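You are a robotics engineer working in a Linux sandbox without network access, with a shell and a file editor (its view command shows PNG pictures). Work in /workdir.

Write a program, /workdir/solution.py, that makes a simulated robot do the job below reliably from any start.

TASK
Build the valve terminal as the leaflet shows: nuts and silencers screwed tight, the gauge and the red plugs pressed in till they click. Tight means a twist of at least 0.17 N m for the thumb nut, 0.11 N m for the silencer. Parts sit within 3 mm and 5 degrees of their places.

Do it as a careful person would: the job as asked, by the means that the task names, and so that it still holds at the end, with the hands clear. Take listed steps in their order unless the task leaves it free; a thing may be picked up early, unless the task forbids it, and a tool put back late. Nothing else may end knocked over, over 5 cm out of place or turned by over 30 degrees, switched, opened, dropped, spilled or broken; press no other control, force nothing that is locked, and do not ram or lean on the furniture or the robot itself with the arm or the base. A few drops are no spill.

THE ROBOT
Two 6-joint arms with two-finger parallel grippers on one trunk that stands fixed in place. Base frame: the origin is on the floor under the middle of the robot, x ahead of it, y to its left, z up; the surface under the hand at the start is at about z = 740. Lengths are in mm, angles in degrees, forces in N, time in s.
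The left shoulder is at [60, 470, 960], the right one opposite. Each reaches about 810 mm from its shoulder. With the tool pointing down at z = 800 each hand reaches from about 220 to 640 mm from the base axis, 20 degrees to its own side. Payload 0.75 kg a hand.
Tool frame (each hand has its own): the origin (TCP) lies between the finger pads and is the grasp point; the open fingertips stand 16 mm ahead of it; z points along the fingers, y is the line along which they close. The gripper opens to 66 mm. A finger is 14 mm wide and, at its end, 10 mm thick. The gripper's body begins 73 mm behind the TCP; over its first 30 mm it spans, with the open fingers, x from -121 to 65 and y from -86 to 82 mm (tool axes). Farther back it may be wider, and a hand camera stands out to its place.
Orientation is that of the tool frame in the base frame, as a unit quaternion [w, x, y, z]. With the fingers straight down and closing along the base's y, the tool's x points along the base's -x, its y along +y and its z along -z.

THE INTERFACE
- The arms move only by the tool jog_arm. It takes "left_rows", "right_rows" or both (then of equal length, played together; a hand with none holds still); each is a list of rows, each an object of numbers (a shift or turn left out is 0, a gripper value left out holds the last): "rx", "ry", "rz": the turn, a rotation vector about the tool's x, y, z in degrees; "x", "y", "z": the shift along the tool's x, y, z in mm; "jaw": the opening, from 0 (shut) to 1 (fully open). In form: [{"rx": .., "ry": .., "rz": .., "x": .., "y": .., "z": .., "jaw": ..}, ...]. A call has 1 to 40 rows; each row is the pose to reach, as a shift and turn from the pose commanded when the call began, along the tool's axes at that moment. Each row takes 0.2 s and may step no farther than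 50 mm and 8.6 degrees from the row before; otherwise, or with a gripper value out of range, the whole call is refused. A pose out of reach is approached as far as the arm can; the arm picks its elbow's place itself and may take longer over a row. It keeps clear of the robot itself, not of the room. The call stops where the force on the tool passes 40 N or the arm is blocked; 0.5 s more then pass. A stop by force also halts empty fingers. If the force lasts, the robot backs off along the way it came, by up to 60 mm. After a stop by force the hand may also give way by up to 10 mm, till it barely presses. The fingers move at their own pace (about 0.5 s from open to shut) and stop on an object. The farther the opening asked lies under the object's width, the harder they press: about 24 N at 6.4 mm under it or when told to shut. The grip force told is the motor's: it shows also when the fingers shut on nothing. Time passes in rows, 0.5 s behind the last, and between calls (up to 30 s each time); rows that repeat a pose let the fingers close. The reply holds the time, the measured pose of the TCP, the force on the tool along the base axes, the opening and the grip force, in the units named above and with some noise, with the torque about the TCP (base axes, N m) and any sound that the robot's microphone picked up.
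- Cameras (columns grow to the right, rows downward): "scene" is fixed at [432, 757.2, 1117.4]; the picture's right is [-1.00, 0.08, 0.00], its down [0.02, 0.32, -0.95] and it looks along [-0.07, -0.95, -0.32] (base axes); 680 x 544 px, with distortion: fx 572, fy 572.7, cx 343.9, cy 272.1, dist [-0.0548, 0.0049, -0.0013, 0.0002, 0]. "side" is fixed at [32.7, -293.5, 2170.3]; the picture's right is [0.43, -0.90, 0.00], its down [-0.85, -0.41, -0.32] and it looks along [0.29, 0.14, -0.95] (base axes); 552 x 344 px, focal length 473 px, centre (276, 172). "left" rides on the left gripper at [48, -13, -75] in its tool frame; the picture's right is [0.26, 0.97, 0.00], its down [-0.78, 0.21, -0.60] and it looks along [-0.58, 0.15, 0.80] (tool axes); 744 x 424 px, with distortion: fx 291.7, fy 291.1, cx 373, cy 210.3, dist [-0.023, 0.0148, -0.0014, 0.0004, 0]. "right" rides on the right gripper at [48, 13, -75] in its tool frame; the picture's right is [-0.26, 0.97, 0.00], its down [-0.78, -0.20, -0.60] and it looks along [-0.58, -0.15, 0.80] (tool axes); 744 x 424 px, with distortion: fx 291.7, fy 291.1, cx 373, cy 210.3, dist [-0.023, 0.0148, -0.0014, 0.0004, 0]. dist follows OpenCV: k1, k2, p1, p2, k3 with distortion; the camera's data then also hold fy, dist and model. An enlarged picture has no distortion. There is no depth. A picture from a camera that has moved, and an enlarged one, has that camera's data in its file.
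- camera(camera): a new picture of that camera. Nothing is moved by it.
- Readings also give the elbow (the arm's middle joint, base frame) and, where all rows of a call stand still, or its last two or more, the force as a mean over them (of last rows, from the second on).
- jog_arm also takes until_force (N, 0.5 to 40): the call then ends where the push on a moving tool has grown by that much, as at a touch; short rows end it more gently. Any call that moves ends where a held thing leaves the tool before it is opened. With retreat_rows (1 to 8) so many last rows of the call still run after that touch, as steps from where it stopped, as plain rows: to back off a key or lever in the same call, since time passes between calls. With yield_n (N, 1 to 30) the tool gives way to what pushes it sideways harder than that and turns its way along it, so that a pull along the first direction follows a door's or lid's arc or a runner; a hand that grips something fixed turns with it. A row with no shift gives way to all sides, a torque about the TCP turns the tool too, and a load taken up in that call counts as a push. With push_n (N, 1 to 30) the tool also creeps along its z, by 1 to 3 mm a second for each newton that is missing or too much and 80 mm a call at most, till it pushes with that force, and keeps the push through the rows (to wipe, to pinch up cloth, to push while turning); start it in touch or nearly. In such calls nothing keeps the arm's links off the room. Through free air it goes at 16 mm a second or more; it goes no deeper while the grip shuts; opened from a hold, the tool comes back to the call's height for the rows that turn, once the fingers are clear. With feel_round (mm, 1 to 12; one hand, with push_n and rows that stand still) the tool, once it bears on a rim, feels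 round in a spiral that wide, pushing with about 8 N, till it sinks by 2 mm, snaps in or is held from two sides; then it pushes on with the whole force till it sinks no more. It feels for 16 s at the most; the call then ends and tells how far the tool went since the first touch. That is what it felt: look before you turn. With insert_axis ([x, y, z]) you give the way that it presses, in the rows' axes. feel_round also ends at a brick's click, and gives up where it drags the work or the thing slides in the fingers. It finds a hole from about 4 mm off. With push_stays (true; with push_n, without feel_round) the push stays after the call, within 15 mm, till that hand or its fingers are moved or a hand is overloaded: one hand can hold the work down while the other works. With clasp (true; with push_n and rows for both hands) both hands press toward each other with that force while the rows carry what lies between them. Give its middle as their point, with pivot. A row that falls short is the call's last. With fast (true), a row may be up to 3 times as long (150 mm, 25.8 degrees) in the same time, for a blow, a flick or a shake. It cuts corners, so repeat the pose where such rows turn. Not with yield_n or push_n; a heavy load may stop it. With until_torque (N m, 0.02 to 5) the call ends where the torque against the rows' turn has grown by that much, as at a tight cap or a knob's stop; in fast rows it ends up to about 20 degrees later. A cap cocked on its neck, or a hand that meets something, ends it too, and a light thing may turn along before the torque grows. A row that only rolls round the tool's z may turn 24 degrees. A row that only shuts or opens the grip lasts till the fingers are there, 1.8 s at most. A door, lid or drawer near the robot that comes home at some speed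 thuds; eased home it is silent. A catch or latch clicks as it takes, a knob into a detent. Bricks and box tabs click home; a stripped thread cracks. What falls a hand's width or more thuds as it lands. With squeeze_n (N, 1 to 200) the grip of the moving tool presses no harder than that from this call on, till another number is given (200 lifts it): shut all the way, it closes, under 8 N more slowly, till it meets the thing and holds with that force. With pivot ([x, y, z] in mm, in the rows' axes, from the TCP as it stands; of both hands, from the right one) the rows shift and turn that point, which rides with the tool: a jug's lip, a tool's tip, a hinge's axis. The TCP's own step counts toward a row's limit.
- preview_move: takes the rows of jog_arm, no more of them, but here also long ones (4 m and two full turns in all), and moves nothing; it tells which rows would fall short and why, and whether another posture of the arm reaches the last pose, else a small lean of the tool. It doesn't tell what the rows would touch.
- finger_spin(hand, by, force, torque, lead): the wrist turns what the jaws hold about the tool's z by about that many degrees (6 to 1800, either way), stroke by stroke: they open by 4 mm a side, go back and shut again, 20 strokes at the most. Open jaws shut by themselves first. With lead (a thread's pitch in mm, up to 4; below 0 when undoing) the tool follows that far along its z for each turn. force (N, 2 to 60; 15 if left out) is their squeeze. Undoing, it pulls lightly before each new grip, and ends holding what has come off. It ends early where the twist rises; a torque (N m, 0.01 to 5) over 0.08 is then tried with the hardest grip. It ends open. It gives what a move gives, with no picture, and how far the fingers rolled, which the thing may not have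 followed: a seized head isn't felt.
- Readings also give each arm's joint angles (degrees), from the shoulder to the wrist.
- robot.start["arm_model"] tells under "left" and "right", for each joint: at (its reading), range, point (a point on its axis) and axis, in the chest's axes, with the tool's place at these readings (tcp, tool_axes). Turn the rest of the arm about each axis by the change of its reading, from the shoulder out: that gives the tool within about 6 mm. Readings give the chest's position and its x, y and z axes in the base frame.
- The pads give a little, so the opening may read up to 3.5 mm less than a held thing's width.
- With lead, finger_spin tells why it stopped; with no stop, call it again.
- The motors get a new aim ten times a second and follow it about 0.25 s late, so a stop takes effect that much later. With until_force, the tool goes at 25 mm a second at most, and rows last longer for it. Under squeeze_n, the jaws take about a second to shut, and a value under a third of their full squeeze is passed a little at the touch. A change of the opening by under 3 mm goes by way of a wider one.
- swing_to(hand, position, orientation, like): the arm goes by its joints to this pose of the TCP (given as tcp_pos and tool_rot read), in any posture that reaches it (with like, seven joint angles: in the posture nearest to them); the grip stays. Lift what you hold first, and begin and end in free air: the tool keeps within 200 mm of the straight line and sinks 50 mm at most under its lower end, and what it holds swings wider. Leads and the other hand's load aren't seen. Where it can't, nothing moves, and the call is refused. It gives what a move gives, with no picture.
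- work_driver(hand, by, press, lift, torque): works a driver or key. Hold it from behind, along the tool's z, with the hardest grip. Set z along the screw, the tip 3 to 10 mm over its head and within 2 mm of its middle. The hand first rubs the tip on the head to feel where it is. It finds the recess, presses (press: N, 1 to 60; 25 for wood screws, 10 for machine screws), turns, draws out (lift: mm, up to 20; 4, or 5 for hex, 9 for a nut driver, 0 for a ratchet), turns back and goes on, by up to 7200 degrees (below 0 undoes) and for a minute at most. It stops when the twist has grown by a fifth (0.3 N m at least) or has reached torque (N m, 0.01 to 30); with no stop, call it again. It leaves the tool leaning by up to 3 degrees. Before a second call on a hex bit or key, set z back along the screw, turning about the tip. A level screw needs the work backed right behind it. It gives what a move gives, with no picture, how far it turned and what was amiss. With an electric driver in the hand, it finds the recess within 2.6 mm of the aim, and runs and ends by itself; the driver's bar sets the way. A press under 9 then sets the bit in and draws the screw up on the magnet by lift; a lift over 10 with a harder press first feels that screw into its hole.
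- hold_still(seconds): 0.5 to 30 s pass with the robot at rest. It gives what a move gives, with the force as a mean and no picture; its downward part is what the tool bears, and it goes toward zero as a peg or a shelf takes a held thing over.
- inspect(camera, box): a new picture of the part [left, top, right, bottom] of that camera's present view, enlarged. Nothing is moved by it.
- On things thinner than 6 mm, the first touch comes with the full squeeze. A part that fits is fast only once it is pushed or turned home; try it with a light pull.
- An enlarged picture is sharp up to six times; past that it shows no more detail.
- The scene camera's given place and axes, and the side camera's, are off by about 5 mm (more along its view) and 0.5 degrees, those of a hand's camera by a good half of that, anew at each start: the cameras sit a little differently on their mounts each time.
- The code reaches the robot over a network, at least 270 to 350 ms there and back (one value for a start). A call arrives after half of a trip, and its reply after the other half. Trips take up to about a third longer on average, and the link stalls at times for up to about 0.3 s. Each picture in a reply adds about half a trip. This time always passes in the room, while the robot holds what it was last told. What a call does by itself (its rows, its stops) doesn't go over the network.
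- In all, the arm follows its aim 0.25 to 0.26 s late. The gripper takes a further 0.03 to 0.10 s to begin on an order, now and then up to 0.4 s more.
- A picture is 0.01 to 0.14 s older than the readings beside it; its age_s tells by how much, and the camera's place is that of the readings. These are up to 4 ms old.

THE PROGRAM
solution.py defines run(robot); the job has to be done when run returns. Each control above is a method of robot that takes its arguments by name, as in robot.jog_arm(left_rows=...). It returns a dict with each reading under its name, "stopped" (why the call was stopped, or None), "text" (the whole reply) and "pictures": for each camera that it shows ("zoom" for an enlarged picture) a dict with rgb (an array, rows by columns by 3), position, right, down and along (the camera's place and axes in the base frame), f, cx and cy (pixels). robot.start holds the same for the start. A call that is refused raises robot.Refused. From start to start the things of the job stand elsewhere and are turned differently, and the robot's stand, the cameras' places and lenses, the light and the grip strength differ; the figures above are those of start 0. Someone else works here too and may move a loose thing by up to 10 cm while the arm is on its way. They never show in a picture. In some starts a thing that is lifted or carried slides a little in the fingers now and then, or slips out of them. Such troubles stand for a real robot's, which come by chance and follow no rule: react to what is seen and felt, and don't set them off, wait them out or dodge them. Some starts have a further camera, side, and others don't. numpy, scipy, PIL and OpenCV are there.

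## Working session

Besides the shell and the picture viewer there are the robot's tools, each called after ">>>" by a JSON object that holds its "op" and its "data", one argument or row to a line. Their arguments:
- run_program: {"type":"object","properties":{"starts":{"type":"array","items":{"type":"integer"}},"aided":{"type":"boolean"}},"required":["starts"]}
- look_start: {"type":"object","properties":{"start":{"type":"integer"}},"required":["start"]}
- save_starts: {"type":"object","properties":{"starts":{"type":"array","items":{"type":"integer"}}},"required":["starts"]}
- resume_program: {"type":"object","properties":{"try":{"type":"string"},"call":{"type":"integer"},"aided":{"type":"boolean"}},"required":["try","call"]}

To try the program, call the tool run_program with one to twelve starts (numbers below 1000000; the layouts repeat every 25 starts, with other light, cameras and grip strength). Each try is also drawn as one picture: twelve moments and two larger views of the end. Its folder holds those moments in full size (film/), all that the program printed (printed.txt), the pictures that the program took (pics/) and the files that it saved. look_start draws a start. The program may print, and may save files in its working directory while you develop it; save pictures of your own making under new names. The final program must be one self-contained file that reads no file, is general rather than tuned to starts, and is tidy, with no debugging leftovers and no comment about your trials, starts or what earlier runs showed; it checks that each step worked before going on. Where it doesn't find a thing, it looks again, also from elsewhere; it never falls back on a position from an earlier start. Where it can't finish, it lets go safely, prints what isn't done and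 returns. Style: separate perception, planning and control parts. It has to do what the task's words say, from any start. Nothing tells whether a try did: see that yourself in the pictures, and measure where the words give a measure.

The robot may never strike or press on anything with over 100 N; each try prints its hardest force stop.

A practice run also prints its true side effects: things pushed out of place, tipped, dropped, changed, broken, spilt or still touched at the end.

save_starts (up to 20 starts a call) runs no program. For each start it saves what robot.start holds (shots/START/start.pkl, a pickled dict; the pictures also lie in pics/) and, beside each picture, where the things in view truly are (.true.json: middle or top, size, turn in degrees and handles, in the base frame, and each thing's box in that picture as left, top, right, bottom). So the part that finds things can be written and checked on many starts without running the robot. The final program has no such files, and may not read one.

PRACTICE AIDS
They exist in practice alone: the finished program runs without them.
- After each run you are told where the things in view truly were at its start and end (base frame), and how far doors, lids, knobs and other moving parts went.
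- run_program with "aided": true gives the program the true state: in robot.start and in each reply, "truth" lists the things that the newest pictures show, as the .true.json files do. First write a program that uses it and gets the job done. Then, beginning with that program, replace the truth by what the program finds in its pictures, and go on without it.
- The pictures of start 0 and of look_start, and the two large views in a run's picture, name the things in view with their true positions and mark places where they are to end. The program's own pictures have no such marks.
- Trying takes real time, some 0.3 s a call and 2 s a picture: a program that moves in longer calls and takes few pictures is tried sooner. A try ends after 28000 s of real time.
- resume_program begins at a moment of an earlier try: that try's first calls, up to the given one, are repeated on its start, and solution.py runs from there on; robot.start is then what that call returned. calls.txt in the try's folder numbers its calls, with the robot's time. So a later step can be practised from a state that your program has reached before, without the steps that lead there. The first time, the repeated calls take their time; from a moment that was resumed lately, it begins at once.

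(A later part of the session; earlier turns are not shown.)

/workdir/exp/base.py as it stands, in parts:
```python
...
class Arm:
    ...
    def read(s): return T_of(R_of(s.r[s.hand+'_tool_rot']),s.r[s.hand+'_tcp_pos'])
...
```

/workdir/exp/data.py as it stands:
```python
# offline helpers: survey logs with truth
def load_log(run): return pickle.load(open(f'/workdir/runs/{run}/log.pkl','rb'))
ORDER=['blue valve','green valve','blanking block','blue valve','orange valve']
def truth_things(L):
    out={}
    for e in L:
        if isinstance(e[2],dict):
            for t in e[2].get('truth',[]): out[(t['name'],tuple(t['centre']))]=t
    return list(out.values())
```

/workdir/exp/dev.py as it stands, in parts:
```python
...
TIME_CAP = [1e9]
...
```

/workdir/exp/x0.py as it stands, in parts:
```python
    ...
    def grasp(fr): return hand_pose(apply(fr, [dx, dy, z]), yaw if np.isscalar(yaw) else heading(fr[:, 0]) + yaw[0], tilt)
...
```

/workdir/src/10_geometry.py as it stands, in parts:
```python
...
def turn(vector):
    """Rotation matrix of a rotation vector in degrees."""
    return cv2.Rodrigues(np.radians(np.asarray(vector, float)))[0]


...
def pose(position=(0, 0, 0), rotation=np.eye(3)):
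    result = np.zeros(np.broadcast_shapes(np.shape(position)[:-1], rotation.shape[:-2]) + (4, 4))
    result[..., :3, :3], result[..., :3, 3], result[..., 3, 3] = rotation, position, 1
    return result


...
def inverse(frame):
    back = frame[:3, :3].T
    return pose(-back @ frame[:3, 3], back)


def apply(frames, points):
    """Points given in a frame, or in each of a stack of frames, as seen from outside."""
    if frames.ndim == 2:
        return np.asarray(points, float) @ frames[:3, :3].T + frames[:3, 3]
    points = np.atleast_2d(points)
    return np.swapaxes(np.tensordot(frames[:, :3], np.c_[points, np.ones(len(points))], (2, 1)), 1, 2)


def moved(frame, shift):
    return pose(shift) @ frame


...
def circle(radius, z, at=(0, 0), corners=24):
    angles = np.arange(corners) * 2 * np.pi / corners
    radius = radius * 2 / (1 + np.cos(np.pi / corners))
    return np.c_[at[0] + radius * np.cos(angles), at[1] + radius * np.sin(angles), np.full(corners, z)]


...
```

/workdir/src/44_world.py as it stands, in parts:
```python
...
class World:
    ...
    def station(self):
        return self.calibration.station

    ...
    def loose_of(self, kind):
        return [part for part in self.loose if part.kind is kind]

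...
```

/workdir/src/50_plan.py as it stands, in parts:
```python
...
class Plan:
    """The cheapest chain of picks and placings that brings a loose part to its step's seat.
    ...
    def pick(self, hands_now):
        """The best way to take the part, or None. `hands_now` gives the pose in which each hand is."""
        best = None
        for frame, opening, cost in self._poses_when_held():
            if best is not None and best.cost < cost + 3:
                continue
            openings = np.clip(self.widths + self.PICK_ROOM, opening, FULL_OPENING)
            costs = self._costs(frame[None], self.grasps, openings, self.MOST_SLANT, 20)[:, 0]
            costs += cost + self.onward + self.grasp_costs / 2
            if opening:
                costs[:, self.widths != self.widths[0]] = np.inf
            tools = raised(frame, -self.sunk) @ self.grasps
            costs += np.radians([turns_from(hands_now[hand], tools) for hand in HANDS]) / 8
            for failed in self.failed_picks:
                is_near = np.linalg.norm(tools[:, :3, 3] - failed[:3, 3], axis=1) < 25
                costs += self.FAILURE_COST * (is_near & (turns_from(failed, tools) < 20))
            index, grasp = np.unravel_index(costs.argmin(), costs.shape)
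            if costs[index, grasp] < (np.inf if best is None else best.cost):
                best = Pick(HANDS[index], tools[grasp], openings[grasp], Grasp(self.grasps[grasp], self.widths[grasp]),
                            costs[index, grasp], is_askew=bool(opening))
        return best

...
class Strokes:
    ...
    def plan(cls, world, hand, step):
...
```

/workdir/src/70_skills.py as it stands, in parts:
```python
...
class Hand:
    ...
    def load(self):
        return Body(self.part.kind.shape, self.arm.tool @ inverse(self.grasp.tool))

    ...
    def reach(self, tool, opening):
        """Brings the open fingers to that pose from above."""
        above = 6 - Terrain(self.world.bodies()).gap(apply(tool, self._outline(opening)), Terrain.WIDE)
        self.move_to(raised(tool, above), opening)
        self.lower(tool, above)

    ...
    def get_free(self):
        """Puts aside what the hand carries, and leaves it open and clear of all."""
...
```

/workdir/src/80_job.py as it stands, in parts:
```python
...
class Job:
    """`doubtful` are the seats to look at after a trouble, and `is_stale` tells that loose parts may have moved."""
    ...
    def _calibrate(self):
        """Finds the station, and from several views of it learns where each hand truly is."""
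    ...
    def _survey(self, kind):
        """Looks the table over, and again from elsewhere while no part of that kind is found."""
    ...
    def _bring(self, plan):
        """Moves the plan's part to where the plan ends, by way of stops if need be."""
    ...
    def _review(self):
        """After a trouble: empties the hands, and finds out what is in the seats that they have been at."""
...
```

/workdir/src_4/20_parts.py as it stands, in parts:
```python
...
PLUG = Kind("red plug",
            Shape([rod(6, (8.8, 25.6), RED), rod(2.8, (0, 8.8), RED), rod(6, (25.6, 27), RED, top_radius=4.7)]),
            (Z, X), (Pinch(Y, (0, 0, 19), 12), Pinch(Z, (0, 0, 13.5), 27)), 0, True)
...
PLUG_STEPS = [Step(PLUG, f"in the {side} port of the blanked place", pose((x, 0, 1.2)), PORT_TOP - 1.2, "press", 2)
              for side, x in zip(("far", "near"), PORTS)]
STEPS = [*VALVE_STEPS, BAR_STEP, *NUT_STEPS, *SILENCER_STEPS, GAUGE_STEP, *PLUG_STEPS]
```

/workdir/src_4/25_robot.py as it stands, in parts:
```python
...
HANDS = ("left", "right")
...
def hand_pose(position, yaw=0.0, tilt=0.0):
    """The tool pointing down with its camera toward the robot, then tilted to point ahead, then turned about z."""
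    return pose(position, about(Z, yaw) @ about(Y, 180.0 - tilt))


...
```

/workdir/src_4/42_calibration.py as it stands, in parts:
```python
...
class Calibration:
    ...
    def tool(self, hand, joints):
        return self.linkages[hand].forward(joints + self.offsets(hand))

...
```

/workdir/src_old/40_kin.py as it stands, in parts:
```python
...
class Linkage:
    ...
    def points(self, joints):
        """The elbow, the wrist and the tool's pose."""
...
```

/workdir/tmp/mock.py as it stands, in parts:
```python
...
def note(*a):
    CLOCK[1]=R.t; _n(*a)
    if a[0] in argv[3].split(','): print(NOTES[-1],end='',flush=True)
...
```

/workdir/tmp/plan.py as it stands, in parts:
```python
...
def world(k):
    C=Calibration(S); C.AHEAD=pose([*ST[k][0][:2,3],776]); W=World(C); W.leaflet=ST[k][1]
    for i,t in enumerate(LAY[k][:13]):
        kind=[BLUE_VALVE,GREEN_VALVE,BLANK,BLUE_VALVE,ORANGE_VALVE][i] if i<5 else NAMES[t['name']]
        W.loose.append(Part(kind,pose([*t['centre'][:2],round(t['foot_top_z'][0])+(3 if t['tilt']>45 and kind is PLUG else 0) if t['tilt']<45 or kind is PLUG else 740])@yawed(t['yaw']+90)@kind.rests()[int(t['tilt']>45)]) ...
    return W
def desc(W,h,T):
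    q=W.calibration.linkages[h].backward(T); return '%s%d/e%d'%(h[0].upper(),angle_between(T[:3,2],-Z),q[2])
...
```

```bash
cd /workdir; python3 - <<'EOF'
import sys; sys.path.insert(0,'/workdir/tmp'); from sub import sub
sub('10','''np.swapaxes(np.tensordot(frames[:, :3], np.c_[points, np.ones(len(points))], (2, 1)), 1, 2)''','''np.swapaxes(frames[:, :3] @ np.r_[points.T, np.ones((1, len(points)))], 1, 2)''')
EOF
./nt 031_start185 0 99999 | grep -i "plug" | cut -c1-200 | grep -v stock | tail -32; ls runs/031_start185/pics | grep png | tail -30 | tr '\n' ' '; cat tmp/pics.py
```

```text
[1492 2820] studied red plug 90.0 957.81 0.89 [0.99, 0.96, 1.0, 1.0] 1.41
[1492 2820] studied red plug 85.44 975.16 0.89 [0.99, 0.96, 0.99, 1.0] 1.42
[1492 2820] studied red plug 104.51 906.89 0.83 [1.0, 0.9, 0.99, 1.0] 1.38
[1492 2820] truth study right red plug [2.82 3.5 0.66] yaw 115.75 tilt 86.91 90 [360.0, -257.0, 754.0] 95.0
[1492 2820] TROUBLE the red plug in the near port of the blanked place the red plug can't be grasped where it lies
[1526 2914] studied red plug 90.0 961.26 0.88 [1.0, 0.97, 0.99, 1.0] 1.42
[1526 2914] studied red plug 90.0 961.26 0.88 [1.0, 0.97, 0.99, 1.0] 1.42
[1526 2914] truth study right red plug [3.29 3.2 0.11] yaw -60.88 tilt 90.18 90 [360.0, -257.0, 754.0] 95.0
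[1526 2914] TROUBLE the red plug in the near port of the blanked place the red plug can't be grasped where it lies
[1560 3009] studied red plug 90.0 963.89 0.89 [1.0, 0.97, 0.99, 1.0] 1.42
[1560 3009] studied red plug 85.99 976.25 0.89 [0.99, 0.97, 1.0, 1.0] 1.43
[1560 3009] truth study right red plug [2.84 3.16 -0.65] yaw 97.63 tilt 88.0 90 [360.0, -257.0, 754.0] 95.0
[1560 3009] TROUBLE the red plug in the near port of the blanked place the red plug can't be grasped where it lies
[1594 3106] studied red plug 90.0 965.1 0.89 [0.99, 0.97, 1.0, 1.0] 1.42
[1594 3106] studied red plug 82.97 974.21 0.89 [1.0, 0.97, 0.99, 1.0] 1.43
[1594 3106] studied red plug 104.35 916.88 0.84 [0.98, 0.92, 1.0, 0.99] 1.39
[1594 3106] truth study right red plug [3.28 4.12 -0.67] yaw -90.95 tilt 86.66 90 [360.0, -257.0, 754.0] 95.0
[1594 3106] TROUBLE the red plug in the near port of the blanked place the red plug can't be grasped where it lies
[1628 3205] studied red plug 90.0 961.76 0.89 [1.0, 0.97, 0.99, 1.0] 1.42
[1628 3205] studied red plug 90.0 961.76 0.89 [1.0, 0.97, 0.99, 1.0] 1.42
[1628 3205] studied red plug 120.97 826.49 0.77 [0.93, 0.81, 0.94, 0.92] 1.28
[1628 3205] truth study right red plug [2.74 3.44 1.38] yaw -164.63 tilt 88.34 90 [360.0, -257.0, 754.0] 95.0
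[1628 3205] TROUBLE the red plug in the near port of the blanked place the red plug can't be grasped where it lies
[1662 3302] studied red plug 90.0 966.54 0.89 [1.0, 0.97, 1.0, 1.0] 1.42
[1662 3302] studied red plug 89.57 974.16 0.89 [0.99, 0.97, 1.0, 1.0] 1.41
[1662 3302] truth study right red plug [3.16 3.5 -0.08] yaw 155.28 tilt 89.46 90 [360.0, -257.0, 754.0] 95.0
[1662 3302] TROUBLE the red plug in the near port of the blanked place the red plug can't be grasped where it lies
[1696 3405] studied red plug 90.0 964.45 0.89 [1.0, 0.97, 1.0, 1.0] 1.41
[1696 3405] studied red plug 88.06 967.97 0.89 [1.0, 0.97, 1.0, 1.0] 1.41
[1696 3405] studied red plug 113.38 865.13 0.8 [0.95, 0.83, 0.95, 0.97] 1.32
[1696 3405] truth study right red plug [2.95 3.38 0.84] yaw -118.83 tilt 87.57 90 [360.0, -257.0, 754.0] 95.0
[1696 3405] TROUBLE the red plug in the near port of the blanked place the red plug can't be grasped where it lies
829_right.png 830_zoom.png 834_right.png 835_zoom.png 848_right.png 849_zoom.png 852_right.png 853_zoom.png 868_left.png 869_zoom.png 882_left.png 883_zoom.png 885_left.png 886_zoom.png 893_left.png 894_zoom.png 906_left.png 907_zoom.png 910_right.png 911_zoom.png 924_right.png 925_zoom.png 927_right.png 928_zoom.png 935_right.png 936_zoom.png 947_right.png 948_zoom.png 998_left.png 999_zoom.png import sys,cv2,numpy as np
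sys.path.insert(0,'/workdir/tmp'); from logs import load
# pics.py OUT RUN:call,call ...
ims=[]
for spec in sys.argv[2:]:
    run,calls=spec.split(':'); L=load(run)
    for n in map(int,calls.split(',')):
        for k,p in L[n][2]['pictures'].items():
            im=cv2.resize(cv2.imdecode(p['png'],1),(558,318),interpolation=cv2.INTER_AREA); cv2.putText(im,'%s %d'%(run,n),(4,16),0,0.5,(0,255,255),1); ims.append(im)
    del L
while len(ims)%3: ims.append(0*ims[0])
cv2.imwrite(sys.argv[1],np.vstack([np.hstack(ims[i:i+3]) for i in range(0,len(ims),3)]))
```

```bash
cd /workdir; grep -n "camera\|inspect" runs/031_start185/calls.txt | awk -F: '{print $2}' | awk '$1>2790 && $1<2825' | head -12; ./py - <<'EOF'
import sys; sys.path.insert(0,'/workdir/tmp'); from logs import load
L=load('031_start185')
print([ (i,L[i][0]) for i in range(2790,2821) if L[i][0] in('camera','inspect')])
import cv2,numpy as np
ims=[cv2.imdecode(list(L[i][2]['pictures'].values())[0]['png'],1) for i in range(2790,2821) if L[i][0] in('camera','inspect')][-8:]
ims=[cv2.resize(im,(558,318),interpolation=cv2.INTER_AREA) for im in ims]
cv2.imwrite('tmp/v185.png',np.vstack([np.hstack(ims[i:i+2]) for i in (0,2,4,6)]))
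EOF
```

```text
Traceback (most recent call last):
  File "<stdin>", line 3, in <module>
IndexError: list index out of range
```

View /workdir/tmp/v185.png

```text
The path /workdir/tmp/v185.png does not exist. Please provide a valid path.
```

```bash
cd /workdir; ./py - <<'EOF'
import sys; sys.path.insert(0,'/workdir/tmp'); from logs import load
L=load('031_start185')
idx=[i for i in range(1460,1493) if L[i][0] in('camera','inspect')]; print(idx)
import cv2,numpy as np
ims=[cv2.imdecode(list(L[i][2]['pictures'].values())[0]['png'],1) for i in idx][-8:]
ims=[cv2.resize(im,(558,318),interpolation=cv2.INTER_AREA) for im in ims]
cv2.imwrite('tmp/v185.png',np.vstack([np.hstack(ims[i:i+2]) for i in (0,2,4,6)]))
EOF
```

```text
[1461, 1463, 1465, 1468, 1470, 1472, 1474, 1476, 1478, 1480, 1481, 1483, 1484, 1488, 1489, 1491, 1492]
```

View /workdir/tmp/v185.png

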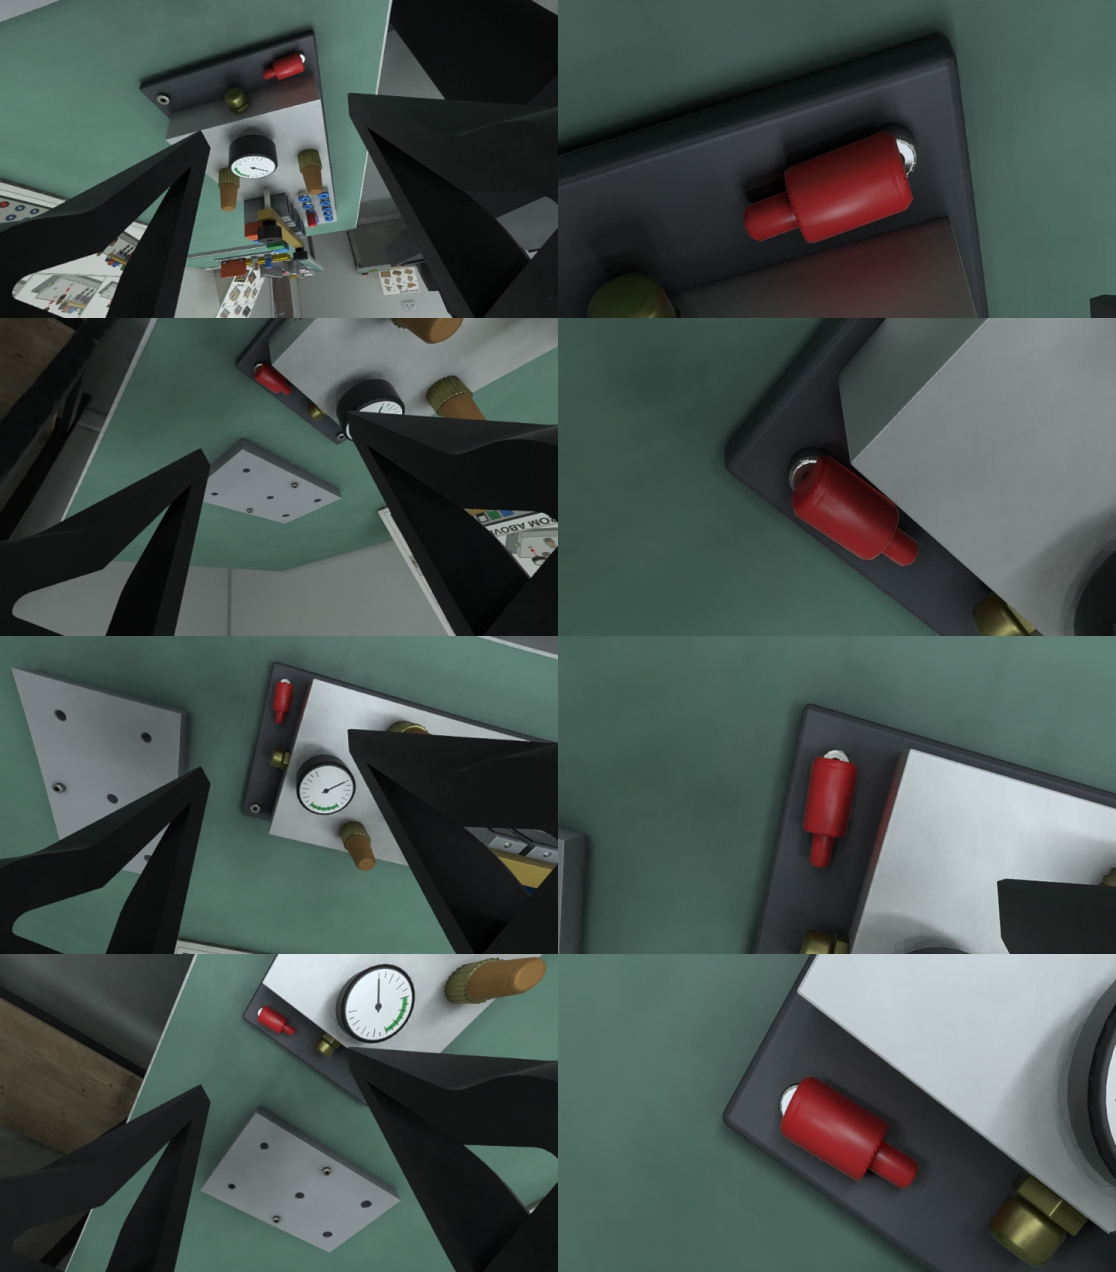

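```bash
cd /workdir; cat > tmp/e3.py <<'EOF'
import sys; sys.path.insert(0,'/workdir/tmp'); from sub import sub
sub('50','''        A round part on its head is the same at any turn. A part that can't well be taken as it lies is taken
        askew: the closing fingers turn it, and rake in one that stands out of reach."""''','''        A round part on its head is the same at any turn. A part that can't well be taken as it lies is taken off
        centre or askew: the closing fingers shift and turn it, and rake in one that stands out of reach."""''')
sub('50','''            return
        middle, outline, narrow''','''            return
        for shift in () if is_upright else circle(4, 0, corners=8):
            yield moved(frame, shift), 0.0, 3.0
        middle, outline, narrow''')
EOF
python3 tmp/e3.py; cat > tmp/l10.py <<'EOF'
import sys
argv=sys.argv; __name__='x'
exec(open('tmp/plan.py').read())
now={h:hand_pose((400,0,900)) for h in HANDS}
W=world(10); p=[q for q in W.loose if q.kind is PLUG and not q.is_upright][0]; f0=p.frame; step=PLUG_STEPS[1]
print(W.station[:3,3],p.middle,f0[:3,2])
rng=np.random.default_rng(0)
for seated in ({},dict.fromkeys(STEPS[:8],0.0),dict.fromkeys(STEPS[:12],0.0)):
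    w=copy.copy(W); w.seated=seated; w.loose=[p]; p.frame=f0; t=time.time(); P=Plan(w,p,step); print(len(seated),'%.0fs'%(time.time()-t))
    for i in range(7):
        p.frame=moved(f0,rng.normal(0,1,3)*(i>0)-1.0*Z)@pose(rotation=turn(rng.normal(0,2,3)*(i>0))); pk=P.pick(now)
        print('  ',pk and (round(float(pk.cost),1),desc(W,pk.hand,pk.tool)+'~'*pk.is_askew,pk.grasp.width,pk.tool[:3,2].round(2),(apply(pk.tool@inverse(pk.grasp.tool),PLUG.shape.middle)-p.middle).round(1),(apply(pk.tool,(0,0,16.6))-W.station[:3,3]).round()))
EOF
./py tmp/l10.py
```

```text
[421.77 -36.99 776.  ] [ 360.   -257.    754.03] [1.   0.09 0.  ]
0 10s
   None
   None
   (15.8, 'R1/e116', np.int64(27), array([-0.02, -0.01, -1.  ]), array([-4.2,  0. ,  0. ]), array([ -68., -221.,  -28.]))
   None
   None
   (15.8, 'R0/e118', np.int64(27), array([ 0.01,  0.01, -1.  ]), array([-4.2,  0. ,  0. ]), array([ -67., -220.,  -27.]))
   None
8 10s
   None
   None
   (16.1, 'R6/e118', np.int64(27), array([-0.05,  0.1 , -0.99]), array([-4.2,  0. ,  0. ]), array([ -67., -219.,  -27.]))
   (15.8, 'R0/e117', np.int64(27), array([ 0.01, -0.01, -1.  ]), array([-4.2,  0. ,  0. ]), array([ -66., -221.,  -25.]))
   None
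   None
   None
12 11s
   None
   None
   None
   None
   (16.1, 'R7/e120', np.int64(27), array([-0.02,  0.14, -0.99]), array([-4.2,  0. ,  0. ]), array([ -68., -219.,  -27.]))
   None
   None
```

```bash
cd /workdir; cat > tmp/e4.py <<'EOF'
import sys; sys.path.insert(0,'/workdir/tmp'); from sub import sub
sub('50','''        for shift in () if is_upright else circle(4, 0, corners=8):
            yield moved(frame, shift), 0.0, 3.0
''','''        for size, way in itertools.product(() if is_upright else (3.5, 6.5), circle(1, 0, corners=16)):
            yield moved(frame, size * way), 0.0, 2.0 + size / 2
''')
sub('50','''            costs += np.radians([turns_from''','''            shift = apply(frame, self.kind.shape.middle) - self.part.middle
            costs += np.sum(np.cross(tools[:, :3, 1], shift) ** 2, axis=1) / 6
            costs += np.radians([turns_from''')
EOF
python3 tmp/e4.py; ./py tmp/l10.py
```

```text
[421.77 -36.99 776.  ] [ 360.   -257.    754.03] [1.   0.09 0.  ]
0 11s
   (18.1, 'R0/e117', np.int64(27), array([ 0.,  0., -1.]), array([-6.6,  0. ,  0. ]), array([ -68., -220.,  -27.]))
   (18.1, 'R1/e116', np.int64(27), array([-0.02,  0.  , -1.  ]), array([-6.6,  0. ,  0. ]), array([ -67., -220.,  -28.]))
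   (16.6, 'R1/e116', np.int64(27), array([-0.02, -0.01, -1.  ]), array([-3.5,  0. ,  0. ]), array([ -68., -221.,  -28.]))
   (18.5, 'R8/e119', np.int64(27), array([-0.04,  0.14, -0.99]), array([-6.6,  0. ,  0. ]), array([ -68., -218.,  -27.]))
   (18.1, 'R1/e117', np.int64(27), array([-0.02,  0.01, -1.  ]), array([-6.6,  0. ,  0. ]), array([ -67., -220.,  -28.]))
   (16.6, 'R0/e117', np.int64(27), array([ 0.01,  0.01, -1.  ]), array([-3.5,  0. ,  0. ]), array([ -66., -220.,  -27.]))
   (18.6, 'R10/e119', np.int64(27), array([-0.07,  0.18, -0.98]), array([-6.6,  0. ,  0. ]), array([ -69., -219.,  -26.]))
8 10s
   (18.1, 'R0/e117', np.int64(27), array([ 0.,  0., -1.]), array([-6.6,  0. ,  0. ]), array([ -68., -220.,  -27.]))
   (18.1, 'R1/e117', np.int64(27), array([-0.  ,  0.02, -1.  ]), array([-6.6,  0. ,  0. ]), array([ -66., -219.,  -26.]))
   (17.3, 'R6/e118', np.int64(27), array([-0.05,  0.1 , -0.99]), array([-3.3, -1.4,  0. ]), array([ -66., -220.,  -25.]))
   (18.1, 'R0/e118', np.int64(27), array([ 0.01, -0.01, -1.  ]), array([-6.6,  0. ,  0. ]), array([ -69., -221.,  -25.]))
   (18.1, 'R1/e118', np.int64(27), array([ 0.  ,  0.02, -1.  ]), array([-6.6,  0. ,  0. ]), array([ -67., -220.,  -26.]))
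   (18.1, 'R2/e117', np.int64(27), array([-0.03,  0.03, -1.  ]), array([-6.6,  0. ,  0. ]), array([ -67., -221.,  -25.]))
   (18.3, 'R5/e119', np.int64(27), array([-0.02,  0.09, -1.  ]), array([-6.6,  0. ,  0. ]), array([ -68., -218.,  -27.]))
12 10s
   (18.4, 'R7/e120', np.int64(27), array([-0.01,  0.13, -0.99]), array([-6.6,  0. ,  0. ]), array([ -68., -220.,  -27.]))
   (18.4, 'R9/e122', np.int64(27), array([-0.  ,  0.17, -0.99]), array([-6.6,  0. ,  0. ]), array([ -69., -218.,  -27.]))
   (18.1, 'R2/e119', np.int64(27), array([ 0.02,  0.04, -1.  ]), array([-6.6,  0. ,  0. ]), array([ -68., -221.,  -28.]))
   (18.1, 'R1/e117', np.int64(27), array([-0.03,  0.02, -1.  ]), array([-6.6,  0. ,  0. ]), array([ -69., -222.,  -26.]))
   (16.9, 'R7/e120', np.int64(27), array([-0.02,  0.14, -0.99]), array([-3.5,  0. ,  0. ]), array([ -68., -219.,  -27.]))
   (18.5, 'R9/e122', np.int64(27), array([ 0.01,  0.17, -0.98]), array([-6.6,  0. ,  0. ]), array([ -68., -220.,  -25.]))
   (18.3, 'R5/e120', np.int64(27), array([-0.01,  0.1 , -0.99]), array([-6.6,  0. ,  0. ]), array([ -68., -219.,  -27.]))
```

```bash
cd /workdir; cat exp/main.py exp/dev.py; cat exp/recover.py | head -60
```

```text
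def run(robot): dev_run(robot, job)


# ---- development only ----
import pickle, time, traceback
np.set_printoptions(precision=2, suppress=True, linewidth=200)
NOTES = []
CLOCK = [0, 0.0]
TRUTH = []
TIME_CAP = [1e9]
def note(*a):
    import io
    s = io.StringIO(); print('[%d %.0f]' % tuple(CLOCK), *[round(x, 2) if isinstance(x, float) else x for x in a], file=s); NOTES.append(s.getvalue())
def pack(reply):
    r = dict(reply)
    if r.get('pictures'):
        r['pictures'] = {k: {**{a: b for a, b in p.items() if a != 'rgb'}, 'png': cv2.imencode('.png', np.ascontiguousarray(p['rgb'][:, :, ::-1]), [cv2.IMWRITE_PNG_COMPRESSION, 1])[1]} for k, p in r['pictures'].items()}
    return r
def unpack(reply):
    r = dict(reply)
    if r.get('pictures'):
        r['pictures'] = {k: {**p, 'rgb': cv2.imdecode(p['png'], 1)[:, :, ::-1]} for k, p in r['pictures'].items()}
    return r
class EndOfLog(BaseException): pass
def load_log(run):
    import glob
    with open(glob.glob('/workdir/runs/%s*/log.pkl' % run)[0], 'rb') as f:
        while True:
            try: x = pickle.load(f)
            except EOFError: return
            if isinstance(x, list): yield from x
            else: yield x
class Recorder:
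    """Logs calls; the first `upto` calls are answered from an old log."""
    def __init__(s, robot, old=None, upto=0):
        s.robot, s.old, s.upto, s.n = robot, old, upto, 0
        s.start = unpack(next(old)[2]) if old else robot.start
        s.Refused = robot.Refused if robot else ValueError
        s.file = open('log.pkl', 'wb') if robot else None
        s.write(('start', {}, pack(s.start)))
    def write(s, entry):
        s.n += 1
        if s.file: pickle.dump(entry, s.file); s.file.flush()
    def __getattr__(s, name):
        def call(**kw):
            n = s.n; CLOCK[0] = n
            if n <= s.upto:
                entry = next(s.old, None)
                if entry is None: raise EndOfLog()
                if entry[0] != name: note('REPLAY DIFFERS', n, name, entry[0]); print(NOTES[-1]); raise EndOfLog()
                s.write(entry); r = entry[2]
                if isinstance(r, str): raise s.Refused(r)
                r = unpack(r)
            else:
                if s.robot is None: raise EndOfLog()
                try: r = getattr(s.robot, name)(**kw)
                except s.Refused as e:
                    s.write((name, kw, str(e))); note('REFUSED', name, e); raise
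                s.write((name, kw, pack(r)))
            if 'time' in r: CLOCK[1] = r['time']
            if name == 'camera': TRUTH[:] = r.get('truth') or []
            if name == 'inspect': TRUTH.extend(r.get('truth') or [])
            if CLOCK[1] > TIME_CAP[0]: print('time cap'); raise EndOfLog()
            extra = [l for l in r.get('text', '').split('\n') if l and not l.startswith(('time', 'left_', 'right_', 'chest', 'left joints allow', 'right joints allow', 'truth', 'stops so far'))]
            if extra and name not in ('camera', 'inspect'): note('TEXT', name, ' | '.join(extra)[:400])
            return r
        return call
REPLAY = None
def dev_run(robot, job):
    old, upto = (load_log(REPLAY[0]), REPLAY[1]) if REPLAY else (None, 0)
    rec = Recorder(robot, old, upto)
    try: job(rec)
    except EndOfLog: pass
    except Exception: note(traceback.format_exc()); print(traceback.format_exc()[-400:])
    finally:
        note('CPU', time.process_time())
        if robot is not None: open('notes.txt', 'w').write(''.join(NOTES))
    return rec
DEV_STOP = True
DRAW = None
SHAPE_NAMES = {id(MANIFOLD): 'manifold', **{id(k.shape): k.name for k in KINDS}}
def draw(pic, bodies, others, up):
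    im = pic.rgb[:, :, ::-1].copy()
    for i, b in enumerate(bodies):
        s = sample_edges(pic, b, bodies[:i] + bodies[i + 1:] + others, up, 3, 1)
        for p, c in zip(s.pixels, s.contrast):
            q = np.round(p).astype(int); im[q[1], q[0]] = (0, 255, 255) if np.linalg.norm(c) > 10 else (255, 0, 255)
    return im
def note_fit(eye, shape, guess, fit, others):
    note('fit', SHAPE_NAMES[id(shape)], fit.support, fit.samples, pose_twist(inverse(guess) @ fit.frame))
    if DRAW and DRAW[0] <= CLOCK[0] <= DRAW[1]:
        for k, pic in enumerate(eye.pictures):
            cv2.imwrite('/workdir/tmp/v/%04d_%d_%s_%d.png' % (CLOCK[0], len(NOTES), SHAPE_NAMES[id(shape)].split()[0], k), draw(pic, [Body(shape, fit.frame)], others, inverse(eye.camera)[:3, 2]))
def note_truth(tag, kind, frame, eye):
    names = {BAR: 'clamp bar', NUT: 'thumb nut', SILENCER: 'silencer', PLUG: 'blanking plug', GAUGE: 'pressure gauge', BLANK: 'blanking block'}
    items = [t for t in TRUTH if t['name'] == names.get(kind, 'solenoid valve')]
    if frame is None: note('truth', tag, kind.name, 'unseen', [(t['centre'], t['yaw'], t['tilt']) for t in items][:3])
    elif items:
        middle = apply(frame, kind.shape.middle); t = min(items, key=lambda t: np.linalg.norm(middle - t['centre']))
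        note('truth', tag, eye.hand, kind.name, middle - t['centre'], 'yaw', wrap(heading(frame[:, 0]) - t['yaw'] - 90), 'tilt', angle_between(frame[:3, 2], Z), t['tilt'], t['centre'], t['yaw'])

TIME_CAP[0] = 1750
class DropJob(Job):
    def _complete(self, step):
        if step not in self.world.seated:
            self._fill(step)
    def _take(self, plan):
        hand = Job._take(self, plan)
        if plan.step in self.to_drop:
            self.to_drop.remove(plan.step)
            W, rng, kind = self.world, self.rng, plan.kind
            at = hand.load.frame[:3, 3].copy()
            away = np.linalg.norm((at - hand.arm.linkage.shoulder)[:2])
            if away > 580: at = at + (away - 580) * unit((hand.arm.linkage.shoulder - at) * [1, 1, 0])
            if kind is not BAR and rng.random() < 0.4:
                goal = (W.station @ plan.step.seat)[:3, 3]
                at = at + rng.uniform(0, 0.6) * (goal - at)
            for _ in range(80):
                a = rng.uniform(0, 2 * np.pi)
                R = turn(rng.uniform(25, 50) * np.array([np.cos(a), np.sin(a), 0])) @ about(Z, rng.uniform(-40, 40)) @ hand.load.frame[:3, :3]
                if kind is BAR: R = about(Z, rng.uniform(-20, 20)) @ hand.load.frame[:3, :3] @ about(Y, rng.uniform(-45, 45))
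                frame = pose((at[0], at[1], 0), R)
                frame = raised(frame, TABLE_TOP + rng.uniform(25, 40) - kind.shape.lowest(frame))
                tool = frame @ hand.grasp.tool
                if np.isfinite(strain(hand.arm.joints_for(tool), tool)): break
            else: tool = hand.arm.tool
            gap = Terrain(W.bodies()).gap(apply(tool, hand._outline(66)), Terrain.NEAR)
            if gap < 10: tool = raised(tool, 10 - gap)
            hand.move_to(tool)
            hand.arm.grip(66)
            hand.rise()
            note('DROPPED', kind.name, at)
            hand.part = None
            raise Trouble('injected drop')
        return hand
def job(robot):
    J = DropJob(robot)
    seed = int(abs(robot.start['left_tcp_pos'][0] * 10 + robot.start['right_tcp_pos'][1] * 1000 + robot.start['right_tcp_pos'][2] * 10))
    J.rng = rng = np.random.default_rng(seed)
    if rng.random() < 0.55:
        STEPS[:] = [*VALVE_STEPS, BAR_STEP]
        J.to_drop = list(STEPS)
    else:
        STEPS[:] = [*NUT_STEPS, *SILENCER_STEPS, GAUGE_STEP, *PLUG_STEPS]
        J.to_drop = list(STEPS)
    try: J.build()
    except Trouble as trouble: print(f"Stopped: {trouble}.")
    J.finish()
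```

```bash
cd /workdir; cat > exp/askew.py <<'EOF'

TIME_CAP[0] = 520
FORCE = [0]
_poses = Plan._poses_when_held
def forced(self):
    for frame, opening, cost in _poses(self):
        if not FORCE[0] or self.part.is_upright or (opening and abs(cost - 3 - FORCE[0] / 10) < 0.01):
            yield frame, opening, cost
Plan._poses_when_held = forced
def job(robot):
    J = Job(robot); W = J.world
    J._calibrate(); J._survey(PLUG)
    part = next(p for p in W.loose if not p.is_upright); kind, at = part.kind, part.middle
    on_plate = np.linalg.norm((at - apply(W.station, (-62, -220, 0)))[:2]) < 15
    step = [s for s in STEPS if s.kind is kind][0]
    troubled = False
    for size in (0,) * 6 if on_plate else (30, 45, 20, 40):
        FORCE[0] = size
        try:
            if troubled: J._review(); J._survey(kind)
            part = min(W.loose_of(kind), key=lambda p: p.is_upright * 1000 + np.linalg.norm(p.middle - at))
            note('ROUND', size, part.middle, part.is_upright)
            if part.is_upright and not on_plate: break
            plan = Plan(W, part, step if on_plate else None)
            if not on_plate:
                plan.to_go = np.where(plan.places[:, 2, 2] > 0.9, 50.0, 0.0)
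            J._bring(plan); troubled = False
            note('BROUGHT', size)
            if on_plate: break
        except Trouble as t:
            note('TROUBLE', t); troubled = True
    for hand in J.hands.values(): hand.get_free()
EOF
./mk exp/askew.py
```

```text
(no output)
```

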